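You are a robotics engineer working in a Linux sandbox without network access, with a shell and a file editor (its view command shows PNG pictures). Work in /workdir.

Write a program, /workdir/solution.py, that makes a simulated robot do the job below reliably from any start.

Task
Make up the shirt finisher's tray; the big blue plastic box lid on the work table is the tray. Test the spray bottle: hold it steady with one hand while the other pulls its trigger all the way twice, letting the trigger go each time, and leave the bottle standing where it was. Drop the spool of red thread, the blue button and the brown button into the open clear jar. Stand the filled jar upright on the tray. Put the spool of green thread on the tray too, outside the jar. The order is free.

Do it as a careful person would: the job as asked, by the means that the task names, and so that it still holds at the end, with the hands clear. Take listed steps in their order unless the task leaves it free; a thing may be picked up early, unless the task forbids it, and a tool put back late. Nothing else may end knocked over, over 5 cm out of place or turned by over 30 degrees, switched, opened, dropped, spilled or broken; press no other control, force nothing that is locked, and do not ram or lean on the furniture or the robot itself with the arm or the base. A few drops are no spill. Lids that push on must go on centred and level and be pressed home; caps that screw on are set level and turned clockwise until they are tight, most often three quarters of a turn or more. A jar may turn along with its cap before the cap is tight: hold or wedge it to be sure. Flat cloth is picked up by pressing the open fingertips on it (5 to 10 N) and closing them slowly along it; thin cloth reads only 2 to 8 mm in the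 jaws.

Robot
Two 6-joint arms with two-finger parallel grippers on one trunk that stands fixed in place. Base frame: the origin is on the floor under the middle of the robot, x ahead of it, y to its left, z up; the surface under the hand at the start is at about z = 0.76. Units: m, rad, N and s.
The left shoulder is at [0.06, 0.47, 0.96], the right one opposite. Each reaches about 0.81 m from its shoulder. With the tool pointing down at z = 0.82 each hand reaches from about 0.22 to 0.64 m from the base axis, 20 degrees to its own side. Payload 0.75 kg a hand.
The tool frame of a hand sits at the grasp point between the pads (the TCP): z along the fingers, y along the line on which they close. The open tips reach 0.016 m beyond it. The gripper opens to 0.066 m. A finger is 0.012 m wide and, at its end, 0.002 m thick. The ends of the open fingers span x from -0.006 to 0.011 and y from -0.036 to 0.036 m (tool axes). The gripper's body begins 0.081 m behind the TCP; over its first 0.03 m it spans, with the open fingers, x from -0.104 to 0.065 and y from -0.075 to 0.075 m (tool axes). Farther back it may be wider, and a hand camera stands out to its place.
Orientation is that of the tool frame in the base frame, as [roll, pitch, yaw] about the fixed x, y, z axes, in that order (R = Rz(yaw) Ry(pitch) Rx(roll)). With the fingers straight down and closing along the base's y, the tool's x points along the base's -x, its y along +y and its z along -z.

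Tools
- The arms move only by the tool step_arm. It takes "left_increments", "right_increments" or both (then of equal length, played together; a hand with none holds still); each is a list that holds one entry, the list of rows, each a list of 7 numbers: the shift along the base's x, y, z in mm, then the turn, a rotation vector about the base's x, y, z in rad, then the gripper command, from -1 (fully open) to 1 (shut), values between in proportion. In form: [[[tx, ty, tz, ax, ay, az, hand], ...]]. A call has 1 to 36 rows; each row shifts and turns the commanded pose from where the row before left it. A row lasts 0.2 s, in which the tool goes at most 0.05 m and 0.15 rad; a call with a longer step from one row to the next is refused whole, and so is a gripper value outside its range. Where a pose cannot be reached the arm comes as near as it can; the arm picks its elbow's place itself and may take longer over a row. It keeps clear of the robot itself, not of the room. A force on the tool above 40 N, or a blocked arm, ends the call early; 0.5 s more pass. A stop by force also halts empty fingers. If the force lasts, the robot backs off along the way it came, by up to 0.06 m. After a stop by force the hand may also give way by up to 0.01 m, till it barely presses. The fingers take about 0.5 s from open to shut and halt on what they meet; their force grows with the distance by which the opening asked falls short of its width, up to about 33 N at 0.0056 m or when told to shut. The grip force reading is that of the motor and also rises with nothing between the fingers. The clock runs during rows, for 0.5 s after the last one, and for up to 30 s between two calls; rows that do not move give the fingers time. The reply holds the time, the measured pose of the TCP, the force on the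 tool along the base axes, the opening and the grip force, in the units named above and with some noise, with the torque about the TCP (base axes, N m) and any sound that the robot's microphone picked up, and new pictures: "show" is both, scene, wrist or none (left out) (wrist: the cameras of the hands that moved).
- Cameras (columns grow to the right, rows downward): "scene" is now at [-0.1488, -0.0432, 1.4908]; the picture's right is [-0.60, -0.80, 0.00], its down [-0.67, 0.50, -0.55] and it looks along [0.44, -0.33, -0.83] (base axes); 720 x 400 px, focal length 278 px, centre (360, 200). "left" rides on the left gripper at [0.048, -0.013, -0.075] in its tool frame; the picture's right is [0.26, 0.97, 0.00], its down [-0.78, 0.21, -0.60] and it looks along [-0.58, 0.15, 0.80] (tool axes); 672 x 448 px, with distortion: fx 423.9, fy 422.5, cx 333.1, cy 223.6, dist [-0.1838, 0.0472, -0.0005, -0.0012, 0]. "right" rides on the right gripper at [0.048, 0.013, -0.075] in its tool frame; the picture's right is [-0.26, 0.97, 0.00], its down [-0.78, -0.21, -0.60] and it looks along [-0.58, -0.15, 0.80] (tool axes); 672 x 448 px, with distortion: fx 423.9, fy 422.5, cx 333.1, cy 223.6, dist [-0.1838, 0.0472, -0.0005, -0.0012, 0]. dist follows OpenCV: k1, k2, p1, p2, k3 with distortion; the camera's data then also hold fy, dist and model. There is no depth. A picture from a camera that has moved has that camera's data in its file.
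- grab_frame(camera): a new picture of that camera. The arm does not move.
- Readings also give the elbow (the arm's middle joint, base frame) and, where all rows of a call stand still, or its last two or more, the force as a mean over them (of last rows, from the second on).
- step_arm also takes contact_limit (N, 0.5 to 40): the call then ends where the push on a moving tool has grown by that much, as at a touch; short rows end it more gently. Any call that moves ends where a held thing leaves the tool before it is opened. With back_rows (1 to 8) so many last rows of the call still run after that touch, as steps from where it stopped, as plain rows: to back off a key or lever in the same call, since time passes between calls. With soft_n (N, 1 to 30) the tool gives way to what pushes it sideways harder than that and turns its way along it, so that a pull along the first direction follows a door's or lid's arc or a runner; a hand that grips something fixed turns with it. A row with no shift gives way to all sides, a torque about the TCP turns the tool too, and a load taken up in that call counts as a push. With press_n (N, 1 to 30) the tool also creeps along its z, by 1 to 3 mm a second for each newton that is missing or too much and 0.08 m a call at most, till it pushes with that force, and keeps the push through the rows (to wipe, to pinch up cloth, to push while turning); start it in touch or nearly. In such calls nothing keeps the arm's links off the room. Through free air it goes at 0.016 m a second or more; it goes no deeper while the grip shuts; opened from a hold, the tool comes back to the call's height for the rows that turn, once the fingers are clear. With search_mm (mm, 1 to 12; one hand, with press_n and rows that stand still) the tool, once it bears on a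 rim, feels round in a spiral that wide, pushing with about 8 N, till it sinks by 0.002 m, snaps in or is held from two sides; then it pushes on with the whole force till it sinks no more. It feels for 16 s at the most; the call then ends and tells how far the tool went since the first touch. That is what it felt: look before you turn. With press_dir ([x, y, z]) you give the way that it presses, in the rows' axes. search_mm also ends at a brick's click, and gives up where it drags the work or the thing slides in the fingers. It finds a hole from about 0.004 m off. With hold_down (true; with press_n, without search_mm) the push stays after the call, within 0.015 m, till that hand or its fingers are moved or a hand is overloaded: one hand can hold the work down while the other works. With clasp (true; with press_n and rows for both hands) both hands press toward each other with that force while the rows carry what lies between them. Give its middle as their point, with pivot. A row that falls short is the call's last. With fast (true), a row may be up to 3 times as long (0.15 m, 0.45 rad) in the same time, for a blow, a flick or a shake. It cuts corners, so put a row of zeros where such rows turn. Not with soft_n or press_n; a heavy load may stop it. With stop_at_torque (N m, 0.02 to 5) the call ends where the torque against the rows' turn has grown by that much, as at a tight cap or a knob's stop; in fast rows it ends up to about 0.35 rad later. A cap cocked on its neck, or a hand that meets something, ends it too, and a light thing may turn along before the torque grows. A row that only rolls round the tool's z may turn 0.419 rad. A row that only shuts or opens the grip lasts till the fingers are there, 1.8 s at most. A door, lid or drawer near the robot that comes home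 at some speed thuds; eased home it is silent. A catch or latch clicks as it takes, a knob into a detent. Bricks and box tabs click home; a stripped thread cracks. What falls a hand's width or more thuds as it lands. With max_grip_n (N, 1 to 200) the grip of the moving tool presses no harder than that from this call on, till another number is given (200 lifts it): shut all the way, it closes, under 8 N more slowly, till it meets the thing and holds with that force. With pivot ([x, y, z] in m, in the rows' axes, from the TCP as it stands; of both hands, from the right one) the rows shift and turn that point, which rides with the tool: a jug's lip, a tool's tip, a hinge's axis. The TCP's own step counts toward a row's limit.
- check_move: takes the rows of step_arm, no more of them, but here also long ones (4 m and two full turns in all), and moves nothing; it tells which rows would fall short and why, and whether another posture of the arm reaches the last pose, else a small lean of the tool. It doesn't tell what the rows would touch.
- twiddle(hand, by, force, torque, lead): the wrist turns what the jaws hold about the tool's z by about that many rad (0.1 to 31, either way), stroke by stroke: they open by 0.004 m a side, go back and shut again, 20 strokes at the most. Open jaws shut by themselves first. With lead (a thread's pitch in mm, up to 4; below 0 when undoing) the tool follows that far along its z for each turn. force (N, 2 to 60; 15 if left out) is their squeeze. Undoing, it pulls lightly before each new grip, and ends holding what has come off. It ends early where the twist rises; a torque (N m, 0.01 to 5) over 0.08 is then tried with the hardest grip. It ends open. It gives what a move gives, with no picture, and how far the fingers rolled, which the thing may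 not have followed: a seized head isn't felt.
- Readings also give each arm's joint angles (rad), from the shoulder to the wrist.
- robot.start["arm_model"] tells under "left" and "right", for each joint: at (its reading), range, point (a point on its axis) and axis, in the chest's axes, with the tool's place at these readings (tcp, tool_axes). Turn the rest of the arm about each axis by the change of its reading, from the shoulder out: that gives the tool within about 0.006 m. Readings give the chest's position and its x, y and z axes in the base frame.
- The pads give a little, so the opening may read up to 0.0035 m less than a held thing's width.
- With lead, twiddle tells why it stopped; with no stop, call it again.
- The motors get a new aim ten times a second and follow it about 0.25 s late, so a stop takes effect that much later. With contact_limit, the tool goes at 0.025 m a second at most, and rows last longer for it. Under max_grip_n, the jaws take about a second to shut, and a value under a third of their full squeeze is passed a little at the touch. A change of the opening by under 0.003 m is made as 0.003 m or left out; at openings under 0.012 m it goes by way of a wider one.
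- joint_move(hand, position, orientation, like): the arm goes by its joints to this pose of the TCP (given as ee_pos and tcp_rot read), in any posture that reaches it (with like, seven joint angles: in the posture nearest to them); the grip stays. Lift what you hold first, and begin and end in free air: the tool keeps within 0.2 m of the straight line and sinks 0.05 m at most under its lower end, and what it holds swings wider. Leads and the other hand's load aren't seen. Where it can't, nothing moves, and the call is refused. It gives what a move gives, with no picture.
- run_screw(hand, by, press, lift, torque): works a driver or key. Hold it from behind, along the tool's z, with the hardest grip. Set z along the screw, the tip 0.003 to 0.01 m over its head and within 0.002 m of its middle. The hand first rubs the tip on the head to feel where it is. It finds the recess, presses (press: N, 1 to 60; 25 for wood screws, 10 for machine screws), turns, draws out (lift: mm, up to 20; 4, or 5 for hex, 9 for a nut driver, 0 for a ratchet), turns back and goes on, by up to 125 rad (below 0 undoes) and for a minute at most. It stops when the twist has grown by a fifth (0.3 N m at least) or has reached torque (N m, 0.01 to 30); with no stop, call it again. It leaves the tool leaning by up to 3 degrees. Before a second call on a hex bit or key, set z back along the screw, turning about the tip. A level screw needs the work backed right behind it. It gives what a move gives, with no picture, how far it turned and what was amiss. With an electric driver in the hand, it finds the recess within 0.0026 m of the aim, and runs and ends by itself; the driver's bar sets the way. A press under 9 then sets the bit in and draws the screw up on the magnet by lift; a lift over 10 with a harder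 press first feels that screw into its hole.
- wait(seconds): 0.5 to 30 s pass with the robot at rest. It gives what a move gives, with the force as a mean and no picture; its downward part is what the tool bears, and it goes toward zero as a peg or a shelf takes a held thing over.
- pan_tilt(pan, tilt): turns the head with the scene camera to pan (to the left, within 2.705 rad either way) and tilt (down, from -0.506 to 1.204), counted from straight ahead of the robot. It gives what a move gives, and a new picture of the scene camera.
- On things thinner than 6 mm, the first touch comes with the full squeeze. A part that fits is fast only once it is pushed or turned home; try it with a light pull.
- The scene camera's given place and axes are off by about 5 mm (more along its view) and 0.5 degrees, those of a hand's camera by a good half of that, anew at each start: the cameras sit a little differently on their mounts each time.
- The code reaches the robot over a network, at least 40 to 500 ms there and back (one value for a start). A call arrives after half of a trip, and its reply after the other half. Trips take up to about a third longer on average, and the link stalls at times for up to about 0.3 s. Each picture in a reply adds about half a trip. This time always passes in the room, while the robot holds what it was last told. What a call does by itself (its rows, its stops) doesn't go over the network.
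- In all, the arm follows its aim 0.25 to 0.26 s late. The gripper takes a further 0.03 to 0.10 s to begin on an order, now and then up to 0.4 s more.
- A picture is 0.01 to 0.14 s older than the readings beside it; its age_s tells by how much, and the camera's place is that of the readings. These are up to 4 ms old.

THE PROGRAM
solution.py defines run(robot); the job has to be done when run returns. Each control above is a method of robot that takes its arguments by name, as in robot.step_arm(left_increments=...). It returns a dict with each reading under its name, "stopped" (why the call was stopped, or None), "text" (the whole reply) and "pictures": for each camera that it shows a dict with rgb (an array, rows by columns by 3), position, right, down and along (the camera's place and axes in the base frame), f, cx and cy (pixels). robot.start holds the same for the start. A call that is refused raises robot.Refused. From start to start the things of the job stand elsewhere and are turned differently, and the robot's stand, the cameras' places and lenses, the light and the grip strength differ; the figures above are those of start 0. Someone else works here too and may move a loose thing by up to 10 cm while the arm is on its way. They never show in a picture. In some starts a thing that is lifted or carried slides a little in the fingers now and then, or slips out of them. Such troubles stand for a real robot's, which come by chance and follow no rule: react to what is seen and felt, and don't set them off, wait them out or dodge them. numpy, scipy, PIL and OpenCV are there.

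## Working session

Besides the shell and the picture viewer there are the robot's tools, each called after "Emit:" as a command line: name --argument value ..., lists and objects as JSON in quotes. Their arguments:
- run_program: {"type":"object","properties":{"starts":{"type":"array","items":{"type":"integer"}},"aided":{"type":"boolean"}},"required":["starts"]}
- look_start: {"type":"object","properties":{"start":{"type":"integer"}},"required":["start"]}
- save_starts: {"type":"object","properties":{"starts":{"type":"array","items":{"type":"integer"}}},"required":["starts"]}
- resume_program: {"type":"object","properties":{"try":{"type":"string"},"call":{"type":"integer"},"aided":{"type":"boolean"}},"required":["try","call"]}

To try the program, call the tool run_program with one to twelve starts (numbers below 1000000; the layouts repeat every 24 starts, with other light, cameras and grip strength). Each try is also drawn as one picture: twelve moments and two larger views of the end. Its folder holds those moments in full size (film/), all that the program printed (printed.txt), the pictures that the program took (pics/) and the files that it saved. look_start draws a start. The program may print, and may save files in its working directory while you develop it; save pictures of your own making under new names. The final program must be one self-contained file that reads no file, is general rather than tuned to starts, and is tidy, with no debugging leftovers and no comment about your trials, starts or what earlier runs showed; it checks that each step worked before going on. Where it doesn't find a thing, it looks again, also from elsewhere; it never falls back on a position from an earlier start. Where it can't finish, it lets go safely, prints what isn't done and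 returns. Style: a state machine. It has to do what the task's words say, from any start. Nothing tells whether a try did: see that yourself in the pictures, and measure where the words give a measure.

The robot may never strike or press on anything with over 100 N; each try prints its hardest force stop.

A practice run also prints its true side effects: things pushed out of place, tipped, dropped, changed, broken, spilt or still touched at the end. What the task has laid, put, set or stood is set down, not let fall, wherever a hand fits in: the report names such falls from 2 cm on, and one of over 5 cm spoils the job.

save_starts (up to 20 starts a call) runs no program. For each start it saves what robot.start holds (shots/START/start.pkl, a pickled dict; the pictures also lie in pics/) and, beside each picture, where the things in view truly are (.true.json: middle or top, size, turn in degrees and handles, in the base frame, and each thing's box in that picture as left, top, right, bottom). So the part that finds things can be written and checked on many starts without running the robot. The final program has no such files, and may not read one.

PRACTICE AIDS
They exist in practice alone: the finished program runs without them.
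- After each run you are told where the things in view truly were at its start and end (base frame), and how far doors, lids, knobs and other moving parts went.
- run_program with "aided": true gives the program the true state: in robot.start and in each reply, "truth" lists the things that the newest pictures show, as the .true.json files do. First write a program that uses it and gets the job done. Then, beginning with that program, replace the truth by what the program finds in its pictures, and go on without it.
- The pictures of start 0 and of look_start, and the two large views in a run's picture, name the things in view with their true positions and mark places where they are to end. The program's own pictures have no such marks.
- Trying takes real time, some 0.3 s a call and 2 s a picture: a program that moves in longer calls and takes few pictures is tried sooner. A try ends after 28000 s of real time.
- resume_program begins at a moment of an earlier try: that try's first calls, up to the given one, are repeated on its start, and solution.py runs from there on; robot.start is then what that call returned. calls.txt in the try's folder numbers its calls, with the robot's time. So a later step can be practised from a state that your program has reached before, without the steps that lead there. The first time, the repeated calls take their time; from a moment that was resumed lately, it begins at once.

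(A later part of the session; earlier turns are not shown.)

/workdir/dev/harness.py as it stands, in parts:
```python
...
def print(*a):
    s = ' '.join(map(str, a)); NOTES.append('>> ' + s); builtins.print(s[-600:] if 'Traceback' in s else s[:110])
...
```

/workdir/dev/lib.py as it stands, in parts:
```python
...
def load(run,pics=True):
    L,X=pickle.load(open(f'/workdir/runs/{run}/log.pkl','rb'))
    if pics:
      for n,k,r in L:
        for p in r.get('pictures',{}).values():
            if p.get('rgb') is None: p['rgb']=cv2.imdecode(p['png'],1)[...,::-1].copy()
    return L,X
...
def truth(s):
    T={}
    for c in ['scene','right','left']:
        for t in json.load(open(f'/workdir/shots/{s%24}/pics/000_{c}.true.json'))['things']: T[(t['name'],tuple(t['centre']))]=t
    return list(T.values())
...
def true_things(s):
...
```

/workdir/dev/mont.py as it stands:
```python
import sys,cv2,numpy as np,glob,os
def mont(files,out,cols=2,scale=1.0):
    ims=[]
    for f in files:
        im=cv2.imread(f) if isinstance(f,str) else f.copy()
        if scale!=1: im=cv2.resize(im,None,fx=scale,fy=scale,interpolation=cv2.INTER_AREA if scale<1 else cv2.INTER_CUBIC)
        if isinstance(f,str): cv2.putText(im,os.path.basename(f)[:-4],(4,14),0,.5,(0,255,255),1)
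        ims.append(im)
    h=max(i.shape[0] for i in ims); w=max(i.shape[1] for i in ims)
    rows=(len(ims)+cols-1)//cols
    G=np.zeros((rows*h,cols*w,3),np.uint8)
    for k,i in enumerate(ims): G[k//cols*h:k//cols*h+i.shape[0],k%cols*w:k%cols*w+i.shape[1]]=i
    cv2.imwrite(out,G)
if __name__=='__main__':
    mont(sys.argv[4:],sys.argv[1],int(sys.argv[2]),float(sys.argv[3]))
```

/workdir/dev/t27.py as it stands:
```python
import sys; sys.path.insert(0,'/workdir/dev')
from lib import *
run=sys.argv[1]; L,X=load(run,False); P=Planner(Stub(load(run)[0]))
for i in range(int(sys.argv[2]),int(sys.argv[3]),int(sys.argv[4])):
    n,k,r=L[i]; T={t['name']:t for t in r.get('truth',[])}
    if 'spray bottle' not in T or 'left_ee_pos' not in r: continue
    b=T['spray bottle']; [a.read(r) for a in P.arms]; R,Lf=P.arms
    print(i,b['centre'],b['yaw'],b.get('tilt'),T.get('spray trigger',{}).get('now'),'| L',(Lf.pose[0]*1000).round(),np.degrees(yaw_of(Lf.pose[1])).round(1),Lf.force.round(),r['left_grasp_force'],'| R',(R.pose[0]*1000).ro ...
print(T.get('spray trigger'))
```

View /workdir/dev/m.png

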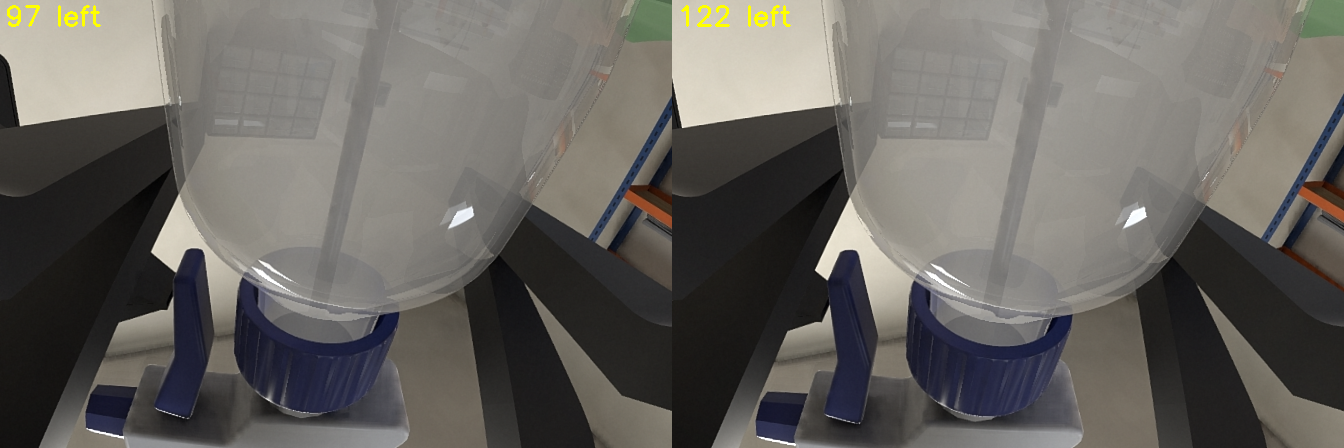

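```bash
cd /workdir; python3 - <<E
import sys; sys.path.insert(0,'dev')
from lib import *
ims=[]
for s,idx in ((0,(65,95)),(4,(63,98,162)),(19,(199,233,257)),(2,(62,))):
    L,X=load('012_start%d'%s,False)
    for i in idx:
        for c,p in L[i][2]['pictures'].items():
            im=cv2.imdecode(p['png'],1); cv2.putText(im,f's{s} {i} {c}',(5,25),0,.9,(0,255,255),2); ims.append(im)
mont(ims,'dev/m.png',3,.75)
E
grep -h "hold bottle" runs/012_start{0,2,4}/notes.txt | cut -c1-120;  cut -c1-170 runs/012_start19/notes.txt | sed -n 91,200p | grep -v confirm
```

```text
53 hold bottle left 300 85 [-1.02  0.44  2.13  0.02 -0.91 -0.01] 2.92
52 hold bottle left 298 85 [-0.87  0.35  2.33  0.24 -1.03 -0.11] 3.13
53 hold bottle left 282 75 [-0.64  0.29  2.09  1.07 -0.81 -0.68] 2.65
118 hold bottle left 279 75 [-0.61  0.3   2.07  1.17 -0.87 -0.73] 2.50
145 at err [-1.   0.3  0.4] F [-13.7  -3.4   5.3] gap 0.0661
146 shut err [ 0.5  1.  -0. ] F [-8.77 -1.79  4.51] gap 0.0583
148 inhand bottle [2.4 5.7 0. ] e0.46 c0.23 s0.65
148 inhand bottle [ 2.4  5.4 -1.7] e0.56 c0.26 s0.66
151 at err [ 2.1 -0.5  2.7] F [-6.41 -0.52  7.73] gap 0.058
160 hold bottle right 106 65 [-0.2   0.44  1.61  0.95  1.75 -2.22] -inf
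160 hold bottle right 106 65 [-0.11  0.42  1.64  1.    1.68 -2.18] -inf
160 hold bottle left 271 75 [-0.75  0.61  1.52 -1.77  0.78  2.11] 2.29
160 hold bottle left 271 75 [-0.81  0.53  1.67 -1.88  0.75  2.22] 2.45
160 hold bottle left 271 75 [-0.88  0.46  1.79  1.14 -0.72 -0.82] 2.29
160 hold bottle left 256 75 [-0.82  0.56  1.61 -1.68  0.95  2.13] 2.01
160 hold bottle right -45 70 [ 1.29  0.49  1.62 -1.    1.78  2.27] 3.80
172 at err [0.  0.5 1.9] F [1.4 4.8 6.5] gap 0.0638
173 shut err [1.  0.5 1.9] F [-1.26  0.52  6.05] gap 0.0577
175 inhand bottle [1.8 1.2 0. ] e0.36 c0.11 s0.53
175 inhand bottle [11.2 -8.2 16.4] e0.40 c0.46 s0.57
178 at err [-1.1  0.9  1.9] F [-3.95 -5.81  7.46] gap 0.0577
189 hold bottle left 315 85 [-1.32  0.62  1.75 -0.73 -0.84  0.49] 1.95
200 at err [-0.7 -0.4 -0.9] F [-11.1  23.5   5.5] gap 0.0661
201 shut err [-0.8 -1.2 -1. ] F [-7.66 17.74  6.04] gap 0.0571
207 inhand sprayer [-1.6  2.4  0.1] e0.99 c0.70 s0.92
209 push -4.2 side -0.2 dz -0.1 holder 0.0 F 11.7 -2.3 |17| gap 0.0571 lead -2.3 [-0.0]
210 push -3.1 side 0.1 dz 0.0 holder 3.3 F 15.2 -4.9 |18| gap 0.0571 lead 1.0 [-0.0]
211 push -2.7 side 0.7 dz 0.6 holder 5.2 F 16.4 -2.5 |20| gap 0.0571 lead 5.6 [0.3]
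212 push -2.5 side 0.7 dz 0.2 holder 5.1 F 13.6 -1.0 |3| gap 0.0571 lead 9.6 [0.7]
213 push -1.2 side -0.0 dz 0.2 holder 3.7 F 14.1 -6.8 |14| gap 0.0571 lead 12.3 [1.3]
214 push 0.1 side -0.1 dz -0.4 holder 3.6 F 18.6 -2.5 |8| gap 0.0571 lead 15.1 [3.2]
215 push 0.5 side 0.4 dz -0.9 holder 4.1 F 20.8 -7.4 |11| gap 0.0571 lead 18.5 [4.3]
216 push 1.4 side 0.6 dz -0.6 holder 4.1 F 19.0 -5.0 |7| gap 0.0571 lead 21.7 [5.0]
217 push 2.2 side 0.5 dz -0.6 holder 3.9 F 19.6 -9.9 |16| gap 0.0571 lead 24.8 [5.6]
218 push 2.0 side 0.5 dz -0.6 holder 4.0 F 21.5 -12.1 |24| gap 0.0571 lead 28.0 [5.5]
219 push 3.1 side 0.1 dz -1.2 holder 3.5 F 18.4 -10.2 |16| gap 0.0571 lead 30.7 [7.6]
220 push 3.4 side 0.5 dz -1.9 holder 3.4 F 22.5 -10.6 |17| gap 0.0574 lead 33.2 [8.2]
221 push 4.4 side 0.1 dz -1.5 holder 3.4 F 22.9 -6.6 |13| gap 0.0577 lead 35.9 [9.2]
222 push 4.6 side 0.1 dz -1.8 holder 3.7 F 24.4 -10.0 |13| gap 0.058 lead 38.8 [9.6]
223 push 4.7 side -0.1 dz -1.7 holder 4.4 F 24.4 -8.5 |17| gap 0.0586 lead 42.5 [10.1]
224 push 5.2 side -0.2 dz -1.4 holder 4.6 F 19.7 -11.1 |12| gap 0.0583 lead 46.3 [10.2]
225 push 6.3 side 0.1 dz -2.2 holder 3.5 F 24.6 -10.9 |16| gap 0.0586 lead 48.8 [11.7]
226 push 7.5 side -0.2 dz -2.0 holder 3.1 F 26.0 -15.6 |20| gap 0.0586 lead 51.2 [13.0]
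227 push 7.6 side 0.0 dz -1.7 holder 3.9 F 26.3 -15.0 |16| gap 0.0586 lead 54.5 [13.7]
228 push 8.7 side 0.2 dz -1.3 holder 2.9 F 24.8 -14.4 |15| gap 0.0586 lead 56.6 [14.2]
229 push 9.4 side 0.2 dz 0.4 holder 3.6 F 29.3 -14.7 |16| gap 0.0586 lead 59.6 [15.0]
230 push 9.8 side 0.2 dz 0.8 holder 4.1 F 28.4 -19.7 |20| gap 0.0589 lead 62.9 [15.3]
231 push 9.9 side 0.4 dz 0.9 holder 5.4 F 27.3 -19.9 |21| gap 0.058 lead 67.5 [13.9]
232 push 9.6 side 0.2 dz 1.6 holder 6.3 F 25.6 -21.9 |23| gap 0.058 lead 72.7 [13.2]
234 push 0 side 0.6 dz -2.3 holder 3.3 F -13.1 -2.0 |14| gap 0.0577 lead 1.0 [-0.0]
236 inhand sprayer [-0.6  0.9  1.5] e0.79 c0.62 s0.94
238 push -4.7 side -0.7 dz -1.5 holder 0.0 F 11.5 -2.2 |14| gap 0.0577 lead 1.0 [-0.0]
239 push 0.7 side 0.8 dz -1.7 holder 0.0 F 9.8 -2.0 |14| gap 0.0577 lead 1.0 [-0.0]
240 push 1.9 side 0.6 dz 0.8 holder 3.7 F 15.1 -4.1 |16| gap 0.0577 lead 4.7 [-0.0]
241 push 2.9 side 0.8 dz 0.8 holder 3.8 F 14.6 -4.9 |15| gap 0.0577 lead 7.8 [-0.0]
242 push 4.0 side 1.1 dz -0.3 holder 3.5 F 16.1 -7.1 |19| gap 0.0577 lead 10.5 [1.2]
243 push 3.5 side 1.2 dz -0.5 holder 4.6 F 17.5 -7.3 |17| gap 0.0577 lead 14.4 [1.4]
244 push 5.0 side 0.8 dz -2.1 holder 3.4 F 17.3 -2.9 |10| gap 0.0577 lead 16.9 [3.4]
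245 push 5.5 side 0.6 dz -1.4 holder 4.3 F 19.1 -7.9 |13| gap 0.0577 lead 20.4 [3.3]
246 push 5.0 side 1.2 dz -1.0 holder 5.2 F 16.8 -5.0 |5| gap 0.0577 lead 24.7 [3.8]
247 push 6.1 side 1.2 dz -1.4 holder 4.1 F 16.7 -6.0 |7| gap 0.0577 lead 27.8 [4.7]
248 push 5.6 side 0.9 dz -1.4 holder 4.1 F 19.6 -9.0 |12| gap 0.0577 lead 31.1 [4.6]
249 push 6.6 side 0.4 dz -1.8 holder 3.8 F 20.6 -10.5 |16| gap 0.0577 lead 34.0 [6.2]
250 push 6.7 side 0.4 dz -2.2 holder 4.1 F 22.2 -12.8 |17| gap 0.0577 lead 37.3 [6.9]
251 push 10.3 side 0.2 dz -1.5 holder 1.0 F 22.9 -8.7 |9| gap 0.058 lead 37.5 [9.0]
252 push 12.4 side 0.4 dz -1.5 holder 2.8 F 26.4 -10.4 |11| gap 0.058 lead 40.0 [12.3]
253 push 12.1 side -0.1 dz -0.8 holder 4.4 F 24.3 -15.0 |18| gap 0.0583 lead 43.8 [11.4]
254 push 12.5 side -0.5 dz -0.4 holder 4.4 F 25.1 -12.2 |14| gap 0.0583 lead 47.3 [11.6]
255 push 12.8 side -0.4 dz -0.6 holder 4.0 F 24.4 -12.7 |13| gap 0.0583 lead 50.4 [12.0]
256 push 12.6 side -0.4 dz -0.7 holder 4.1 F 25.6 -16.6 |22| gap 0.0583 lead 53.7 [11.7]
258 push 0 side 1.0 dz -3.6 holder 2.6 F -13.9 -3.2 |22| gap 0.0583 lead 3.6 [-0.0]
260 inhand sprayer [-0.1  0.1  4.5] e0.64 c0.55 s0.95
>> spray test: the trigger is not where it should be
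280 hold bottle right 105 70 [-0.08  0.41  1.77  1.09  1.63 -2.25] 3.92
289 at err [ 0.3 -0.   1.8] F [ 5.3 -0.5  4.7] gap 0.0658
290 shut err [-0.4  0.6  1. ] F [ 0.43 -1.64  5.29] gap 0.056
292 inhand bottle [1.1 1.6 0. ] e0.68 c0.24 s0.68
292 inhand bottle [ 1.2  1.4 -0.2] e0.70 c0.25 s0.68
295 at err [ 1.7 -1.4  2.1] F [-7.95 -1.63  7.72] gap 0.056
```

View /workdir/dev/m.png

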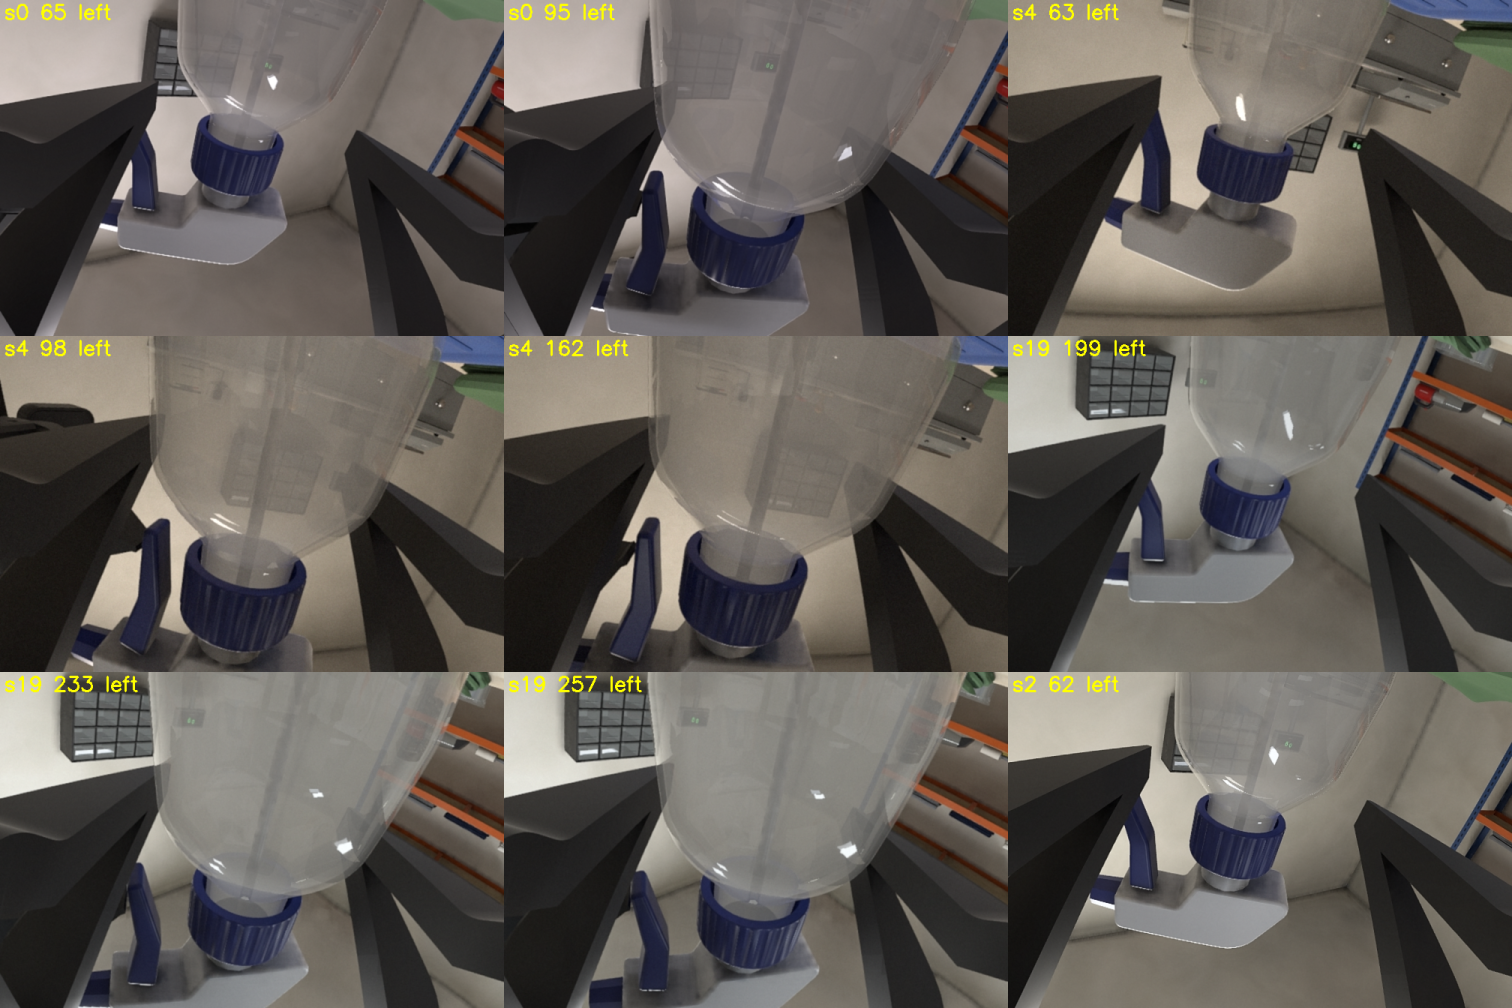

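```bash
cd /workdir; python3 dev/t27.py 012_start19 199 262 3 | cut -c1-170; python3 dev/t27.py 012_start19 228 234 1 | cut -c1-170
```

```text
202 [0.398, -0.194, 0.86] -178.0 0 -0.0 | L [ 378. -207.  928.] -49.5 [-6. 16.  6.] 19.1 | R [ 292. -496. 1129.] [ 6. -2.  4.]
205 [0.398, -0.194, 0.86] -178.0 0 -0.0 | L [ 379. -206.  928.] -49.4 [-6. 16.  6.] 18.4 | R [ 374. -329. 1078.] [12.  5.  2.]
208 [0.398, -0.194, 0.86] -178.0 0 -0.0 | L [ 379. -206.  928.] -49.4 [-6. 16.  6.] 18.6 | R [ 338. -225.  950.] [-8. -7.  5.]
211 [0.401, -0.192, 0.86] -177.0 1 0.3 | L [ 383. -204.  929.] -48.9 [-8. 17.  5.] 19.4 | R [ 348. -219.  950.] [-13. -11.   7.]
214 [0.401, -0.192, 0.86] -177.0 0 3.2 | L [ 382. -205.  928.] -49.1 [ 6. -4.  2.] 18.8 | R [ 349. -218.  949.] [-14. -12.   5.]
217 [0.401, -0.192, 0.86] -177.0 0 5.6 | L [ 382. -205.  929.] -48.9 [ 2. 15.  6.] 19.2 | R [ 351. -217.  949.] [-15. -13.   2.]
220 [0.401, -0.193, 0.86] -177.0 0 8.2 | L [ 382. -205.  929.] -49.2 [ 2. 16.  7.] 20.1 | R [ 352. -217.  947.] [-17. -15.   7.]
223 [0.401, -0.192, 0.86] -177.0 0 10.1 | L [ 383. -204.  929.] -48.9 [15. -8.  1.] 21.3 | R [ 353. -215.  948.] [-18. -16.   2.]
226 [0.4, -0.193, 0.86] -177.0 0 13.0 | L [ 381. -205.  928.] -49.1 [ 7. 17.  5.] 21.5 | R [ 355. -214.  947.] [-21. -15.  -2.]
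229 [0.399, -0.194, 0.861] -178.0 2 15.0 | L [ 382. -205.  928.] -49.4 [15.  4.  4.] 21.8 | R [ 357. -213.  950.] [-22. -20.   2.]
232 [0.4, -0.193, 0.862] -177.0 4 13.2 | L [ 384. -203.  928.] -48.7 [16. 15.  5.] 18.9 | R [ 359. -212.  951.] [-19. -18.   2.]
235 [0.399, -0.194, 0.862] -177.0 4 -0.0 | L [ 382. -205.  928.] -49.1 [-4. 12.  5.] 18.7 | R [ 298. -255.  959.] [  9.  10. -11.]
238 [0.398, -0.194, 0.862] -177.0 4 -0.0 | L [ 382. -205.  928.] -49.1 [-5. 12.  5.] 18.6 | R [ 342. -224.  949.] [-9. -7.  6.]
241 [0.401, -0.193, 0.862] -177.0 4 -0.0 | L [ 385. -203.  929.] -48.7 [-3. 14.  6.] 17.9 | R [ 353. -219.  952.] [-10. -12.   7.]
244 [0.402, -0.192, 0.861] -177.0 3 3.4 | L [ 385. -203.  928.] -48.9 [ 8. -6.  3.] 18.8 | R [ 354. -218.  949.] [-13. -12.   1.]
247 [0.402, -0.193, 0.862] -177.0 4 4.7 | L [ 385. -203.  929.] -48.7 [3. 6. 3.] 18.7 | R [ 356. -217.  949.] [-12. -11.   2.]
250 [0.401, -0.193, 0.861] -177.0 3 6.9 | L [ 385. -203.  929.] -48.7 [ 5. 16.  4.] 19.0 | R [ 356. -216.  949.] [-16. -17.   3.]
253 [0.401, -0.194, 0.862] -177.0 5 11.4 | L [ 386. -203.  929.] -48.6 [ 8. 15.  6.] 19.9 | R [ 360. -213.  950.] [-18. -16.  -3.]
256 [0.4, -0.194, 0.862] -178.0 6 11.7 | L [ 385. -203.  928.] -48.7 [ 7. 20.  5.] 20.1 | R [ 361. -212.  950.] [-19. -18.   3.]
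259 [0.399, -0.194, 0.862] -178.0 6 -0.0 | L [ 384. -204.  928.] -48.8 [-8. 19.  6.] 20.1 | R [ 299. -254.  960.] [  9.  11. -10.]
{'name': 'spray trigger', 'centre': [0.373, -0.208, 0.973], 'handles': [[0.369, -0.21, 0.961]], 'moves': 'turns', 'axis': [0.51, -0.86, 0.02], 'pivot': [0.38, -0.203, 0.9
228 [0.4, -0.193, 0.861] -178.0 1 14.2 | L [ 381. -205.  928.] -49.3 [12.  7.  4.] 21.4 | R [ 356. -214.  948.] [-18. -17.   3.]
229 [0.399, -0.194, 0.861] -178.0 2 15.0 | L [ 382. -205.  928.] -49.4 [15.  4.  4.] 21.8 | R [ 357. -213.  950.] [-22. -20.   2.]
230 [0.399, -0.194, 0.861] -178.0 3 15.3 | L [ 382. -205.  928.] -49.3 [16. 12.  5.] 21.7 | R [ 357. -213.  950.] [-22. -18.   6.]
231 [0.4, -0.193, 0.862] -177.0 4 13.9 | L [ 383. -204.  927.] -49.0 [16. 11.  6.] 19.4 | R [ 359. -212.  950.] [-20. -19.   1.]
232 [0.4, -0.193, 0.862] -177.0 4 13.2 | L [ 384. -203.  928.] -48.7 [16. 15.  5.] 18.9 | R [ 359. -212.  951.] [-19. -18.   2.]
{'name': 'spray trigger', 'centre': [0.377, -0.206, 0.97], 'handles': [[0.375, -0.207, 0.958]], 'moves': 'turns', 'axis': [0.52, -0.86, 0.01], 'pivot': [0.377, -0.206, 0.
```

```bash
cd /workdir; cat dev/dry2.sh; cat dev/dry.py | head -120; python3 - <<E
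import sys; sys.path.insert(0,'dev')
from lib import *
print(sorted({t['name'] for t in truth(0)}))
for s in range(24):
    T=true_things(s); print(s,T['bottle'].place[:2],end='; ')
E
```

```text
export OMP_NUM_THREADS=1; cd /workdir/dev; (timeout 550 python3 dry.py $1 $(seq 0 11) > /tmp/a.txt 2>&1 & timeout 550 python3 dry.py $1 $(seq 12 23) > /tmp/b.txt 2>&1; wait); cat /tmp/a.txt /tmp/b.txt > /tmp/dry.txt
# whole job, kinematically, with perfect perception
from lib import *
import lib, copy, traceback
class Fake:
    class Refused(Exception): pass
    def __init__(s,n):
        s.start=pickle.load(open(f'/workdir/shots/{n}/start.pkl','rb')); s.r={k:copy.deepcopy(v) for k,v in s.start.items() if k!='pictures'}; s.q={}; s.P={}; s.t=0; s.top={}
        for side in SHOULDER:
            s.q[side]=PARKED[side].copy(); s.P[side]=forward(side,s.q[side])
        s.start=dict(s.rep(),pictures=s.start['pictures'])
    def rep(s):
        for side in SHOULDER:
            q=s.q[side]; m=MIRROR[side]; s.r[side+'_joint angles']=[m*q[0],q[1],0,q[2],m*q[3],q[4],m*q[5]]
        for a in getattr(s,'arms',[]):
            if a.carried: n=a.carried.name; s.top[n]=max(s.top.get(n,0),(s.P[a.side][0]+a.load@s.P[a.side][1].T)[:,2].min()-TABLE)
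        return dict(s.r,stopped=None,pictures={})
    def ik(s,side,b):
        k=lib.JOINT_LOW,lib.JOINT_HIGH,lib.STRAIGHT_WRIST; lib.JOINT_LOW,lib.JOINT_HIGH,lib.STRAIGHT_WRIST=k[0]-1,k[1]+1,0
        s.q[side]=inverse(side,*s.P[side],b); lib.JOINT_LOW,lib.JOINT_HIGH,lib.STRAIGHT_WRIST=k
    def step_arm(s,**kw):
        s.t+=1
        for side in SHOULDER:
            for row in kw.get(side+'_increments',[[]])[0]:
                if not(np.linalg.norm(row[:3])<50 and np.linalg.norm(row[3:6])<.15): print('LONG ROW',np.round(row,2)); raise s.Refused('long')
                p,R=s.P[side]; s.P[side]=(p+np.array(row[:3])/1000,Rotation.from_rotvec(row[3:6]).as_matrix()@R); s.t+=.2; s.r[side+'_finger_gap']=.033*(1-row[6])
                if row[6]==1 and s.job.hold and s.job.hold.arm.side==side: s.r[side+'_finger_gap']=np.mean(s.job.hold.grip.widths)
            s.ik(side,np.sign(s.q[side][4]))
        return s.rep()
    def joint_move(s,hand,position,orientation,like):
        s.t+=2; s.P[hand]=(np.array(position),Rotation.from_euler('xyz',orientation).as_matrix()); s.ik(hand,np.sign(like[5])); return s.rep()
Arm.lag=lambda s,q:np.zeros(6)
class V:
    def __init__(s,arm): s.position=arm.pose[0]
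    def unmasked(s): return s
Arm.photograph=lambda s:V(s)
def good(t,*a,**k):
    t=t.moved(); t.edge=2; t.colour=1; return t
lib.refine=good
lib.search=lambda name,views,low,high,known:Thing(name,np.r_[(low+high)/2,TABLE])
Job.confirm=lambda s,n,v,span=0:True
def td(arm):
    J=arm.robot.job; p,R=arm.pose
    if arm.carried: p=p-(J.hold.in_hand().place[2]-J.spots[0,2])*UP
    else: p=p-.006*UP
    arm.slide(p); arm.exact=False
Arm.touch_down=td
Job.squeeze=lambda s,*a:.015
def things(s,rng=None):
    T=true_things(s); D={k:T[k] for k in ('tray','bottle','jar')}
    sp=sorted(T['thread spool'],key=lambda p:p[1])
    for n,p in zip(('red spool','green spool'),sp): D[n]=Thing(n,p)
    for n,p in zip(('blue button','brown button'),T.get('button',[])): D[n]=Thing(n,p)
    for n,dy in (('blue button',-.1),('brown button',-.15)):
        if n not in D: D[n]=Thing(n,D['jar'].place+[0,dy,0])
    note=''
    while rng is not None:
        n=rng.choice(NAMES[1:]); t=D[n].moved(rng.uniform(.05,.1)*heading(rng.uniform(0,7)),rng.normal()*.15); r={'bottle':.035,'jar':.035}.get(n,.014)
        B=sum((o.blocks() for k,o in D.items() if k!=n),[])
        if distances(t.place+.002*UP,B)>r+.012 and t.place[0]>.21+r and D['tray'].place[1]-.27+r<t.place[1]<D['bottle'].place[1]+.19-r:
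            D[n]=t; note=f'moved {n} {t.place[:2].round(3)}'; break
    return D,note
def go(s,seed=None,verbose=False):
    F=Fake(s); J=Job(F); F.job=J; F.arms=J.arms; D,note=things(s,None if seed is None else np.random.default_rng([s,seed])); out=[]
    def tr(what,job,*a):
        if what=='hold':
            h=a[0]; out.append(f'{h.thing.name[:3]}:{h.arm.side[0]}{"-" if h.standoff[4]<0 else ""}{round(np.degrees(h.yaw))}/{round(np.degrees(h.tilt))}' if h else 'NONE')
    lib.trace=tr; lib.print=lambda *a:out.append('<'+' '.join(map(str,a))[:70]+'>')
    def ex(): J.things=dict(D); return J.choose
    J.explore=ex; t0=time.process_time()
    try: J.run()
    except Exception: print(traceback.format_exc()[-160:]); sys.exit()
    del lib.print
    o=[x for i,x in enumerate(out) if i==0 or x!=out[i-1]]
    print(s,seed,note,' '.join(o)[:420],'top',[round(F.top.get(k,0)*1000) for k in ('jar','green spool')],(J.things['jar'].place-J.things['tray'].place)[:2].round(2),(J.things['green spool'].place-J.things['tray'].place)[:2].round(2),f't{F.t:.0f} cpu{time.process_time()-t0:.0f}',flush=True)
    return J
if __name__=='__main__':
    seed=None if sys.argv[1]=='-' else int(sys.argv[1])
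    for s in (map(int,sys.argv[2:]) if sys.argv[2:] else range(24)): go(s,seed)
['box lid', 'button', 'folded white shirt', 'hang tag', 'iron', 'iron heat dial', 'pin jar', 'spray bottle', 'spray head', 'spray trigger', 'stiff black shirt', 'tag string', 'thread spool']
0 [ 0.41 -0.11]; 1 [ 0.41 -0.06]; 2 [ 0.41 -0.06]; 3 [ 0.41 -0.06]; 4 [ 0.41 -0.06]; 5 [ 0.41 -0.11]; 6 [ 0.41 -0.06]; 7 [ 0.41 -0.06]; 8 [ 0.41 -0.06]; 9 [ 0.41 -0.06]; 10 [ 0.41 -0.11]; 11 [ 0.46 -0.11]; 12 [ 0.41 -0.06]; 13 [ 0.41 -0.06]; 14 [ 0.41 -0.06]; 15 [ 0.41 -0.06]; 16 [ 0.41 -0.06]; 17 [ 0.41 -0.06]; 18 [ 0.41 -0.06]; 19 [ 0.41 -0.26]; 20 [ 0.41 -0.06]; 21 [ 0.41 -0.06]; 22 [ 0.41 -0.11]; 23 [ 0.41 -0.11]; 
```

```bash
cd /workdir; python3 - <<E
import sys; sys.path.insert(0,'dev')
from lib import *
for t in truth(0):
    if t['name'].startswith('spray'): print(t)
L,X=load('012_start19',False)
for i in (199,232,304):
  for t in L[i][2]['truth']:
    if t['name'].startswith('spray'): print(i,t)
E
```

```text
{'name': 'spray bottle', 'centre': [0.41, -0.11, 0.86], 'size': [0.07, 0.068, 0.2], 'yaw': -180.0, 'tilt': 0, 'foot_top_z': [0.76, 0.96]}
{'name': 'spray trigger', 'centre': [0.375, -0.129, 0.967], 'handles': [[0.371, -0.131, 0.955]], 'moves': 'turns', 'axis': [0.47, -0.88, 0.0], 'pivot': [0.379, -0.126, 0.993], 'now': -0.0, 'shut_open': [0.0, 20.0]}
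{'name': 'spray head', 'centre': [0.398, -0.114, 0.892], 'size': [0.088, 0.059, 0.238], 'yaw': 180.0, 'tilt': 0, 'foot_top_z': [0.773, 1.011]}
199 {'name': 'spray bottle', 'centre': [0.398, -0.194, 0.86], 'size': [0.07, 0.068, 0.2], 'yaw': -178.0, 'tilt': 0, 'foot_top_z': [0.76, 0.96]}
199 {'name': 'spray trigger', 'centre': [0.363, -0.213, 0.967], 'handles': [[0.36, -0.216, 0.955]], 'moves': 'turns', 'axis': [0.5, -0.87, 0.0], 'pivot': [0.367, -0.211, 0.993], 'now': -0.0, 'shut_open': [0.0, 20.0]}
199 {'name': 'spray head', 'centre': [0.386, -0.198, 0.892], 'size': [0.088, 0.059, 0.238], 'yaw': -178.0, 'tilt': 0, 'foot_top_z': [0.773, 1.011]}
232 {'name': 'spray bottle', 'centre': [0.4, -0.193, 0.862], 'size': [0.07, 0.068, 0.2], 'yaw': -177.0, 'tilt': 4, 'foot_top_z': [0.759, 0.965]}
232 {'name': 'spray trigger', 'centre': [0.377, -0.206, 0.97], 'handles': [[0.375, -0.207, 0.958]], 'moves': 'turns', 'axis': [0.52, -0.86, 0.01], 'pivot': [0.377, -0.206, 0.997], 'now': 13.2, 'shut_open': [0.0, 20.0]}
232 {'name': 'spray head', 'centre': [0.391, -0.197, 0.894], 'size': [0.088, 0.059, 0.238], 'yaw': -177.0, 'tilt': 4, 'foot_top_z': [0.772, 1.016]}
304 {'name': 'spray bottle', 'centre': [0.405, -0.273, 0.86], 'size': [0.07, 0.068, 0.2], 'yaw': 165.0, 'tilt': 0, 'foot_top_z': [0.76, 0.96]}
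304 {'name': 'spray trigger', 'centre': [0.366, -0.281, 0.967], 'handles': [[0.362, -0.282, 0.955]], 'moves': 'turns', 'axis': [0.22, -0.98, 0.0], 'pivot': [0.371, -0.28, 0.993], 'now': -0.0, 'shut_open': [0.0, 20.0]}
304 {'name': 'spray head', 'centre': [0.393, -0.274, 0.892], 'size': [0.088, 0.059, 0.238], 'yaw': 165.0, 'tilt': 0, 'foot_top_z': [0.773, 1.011]}
```

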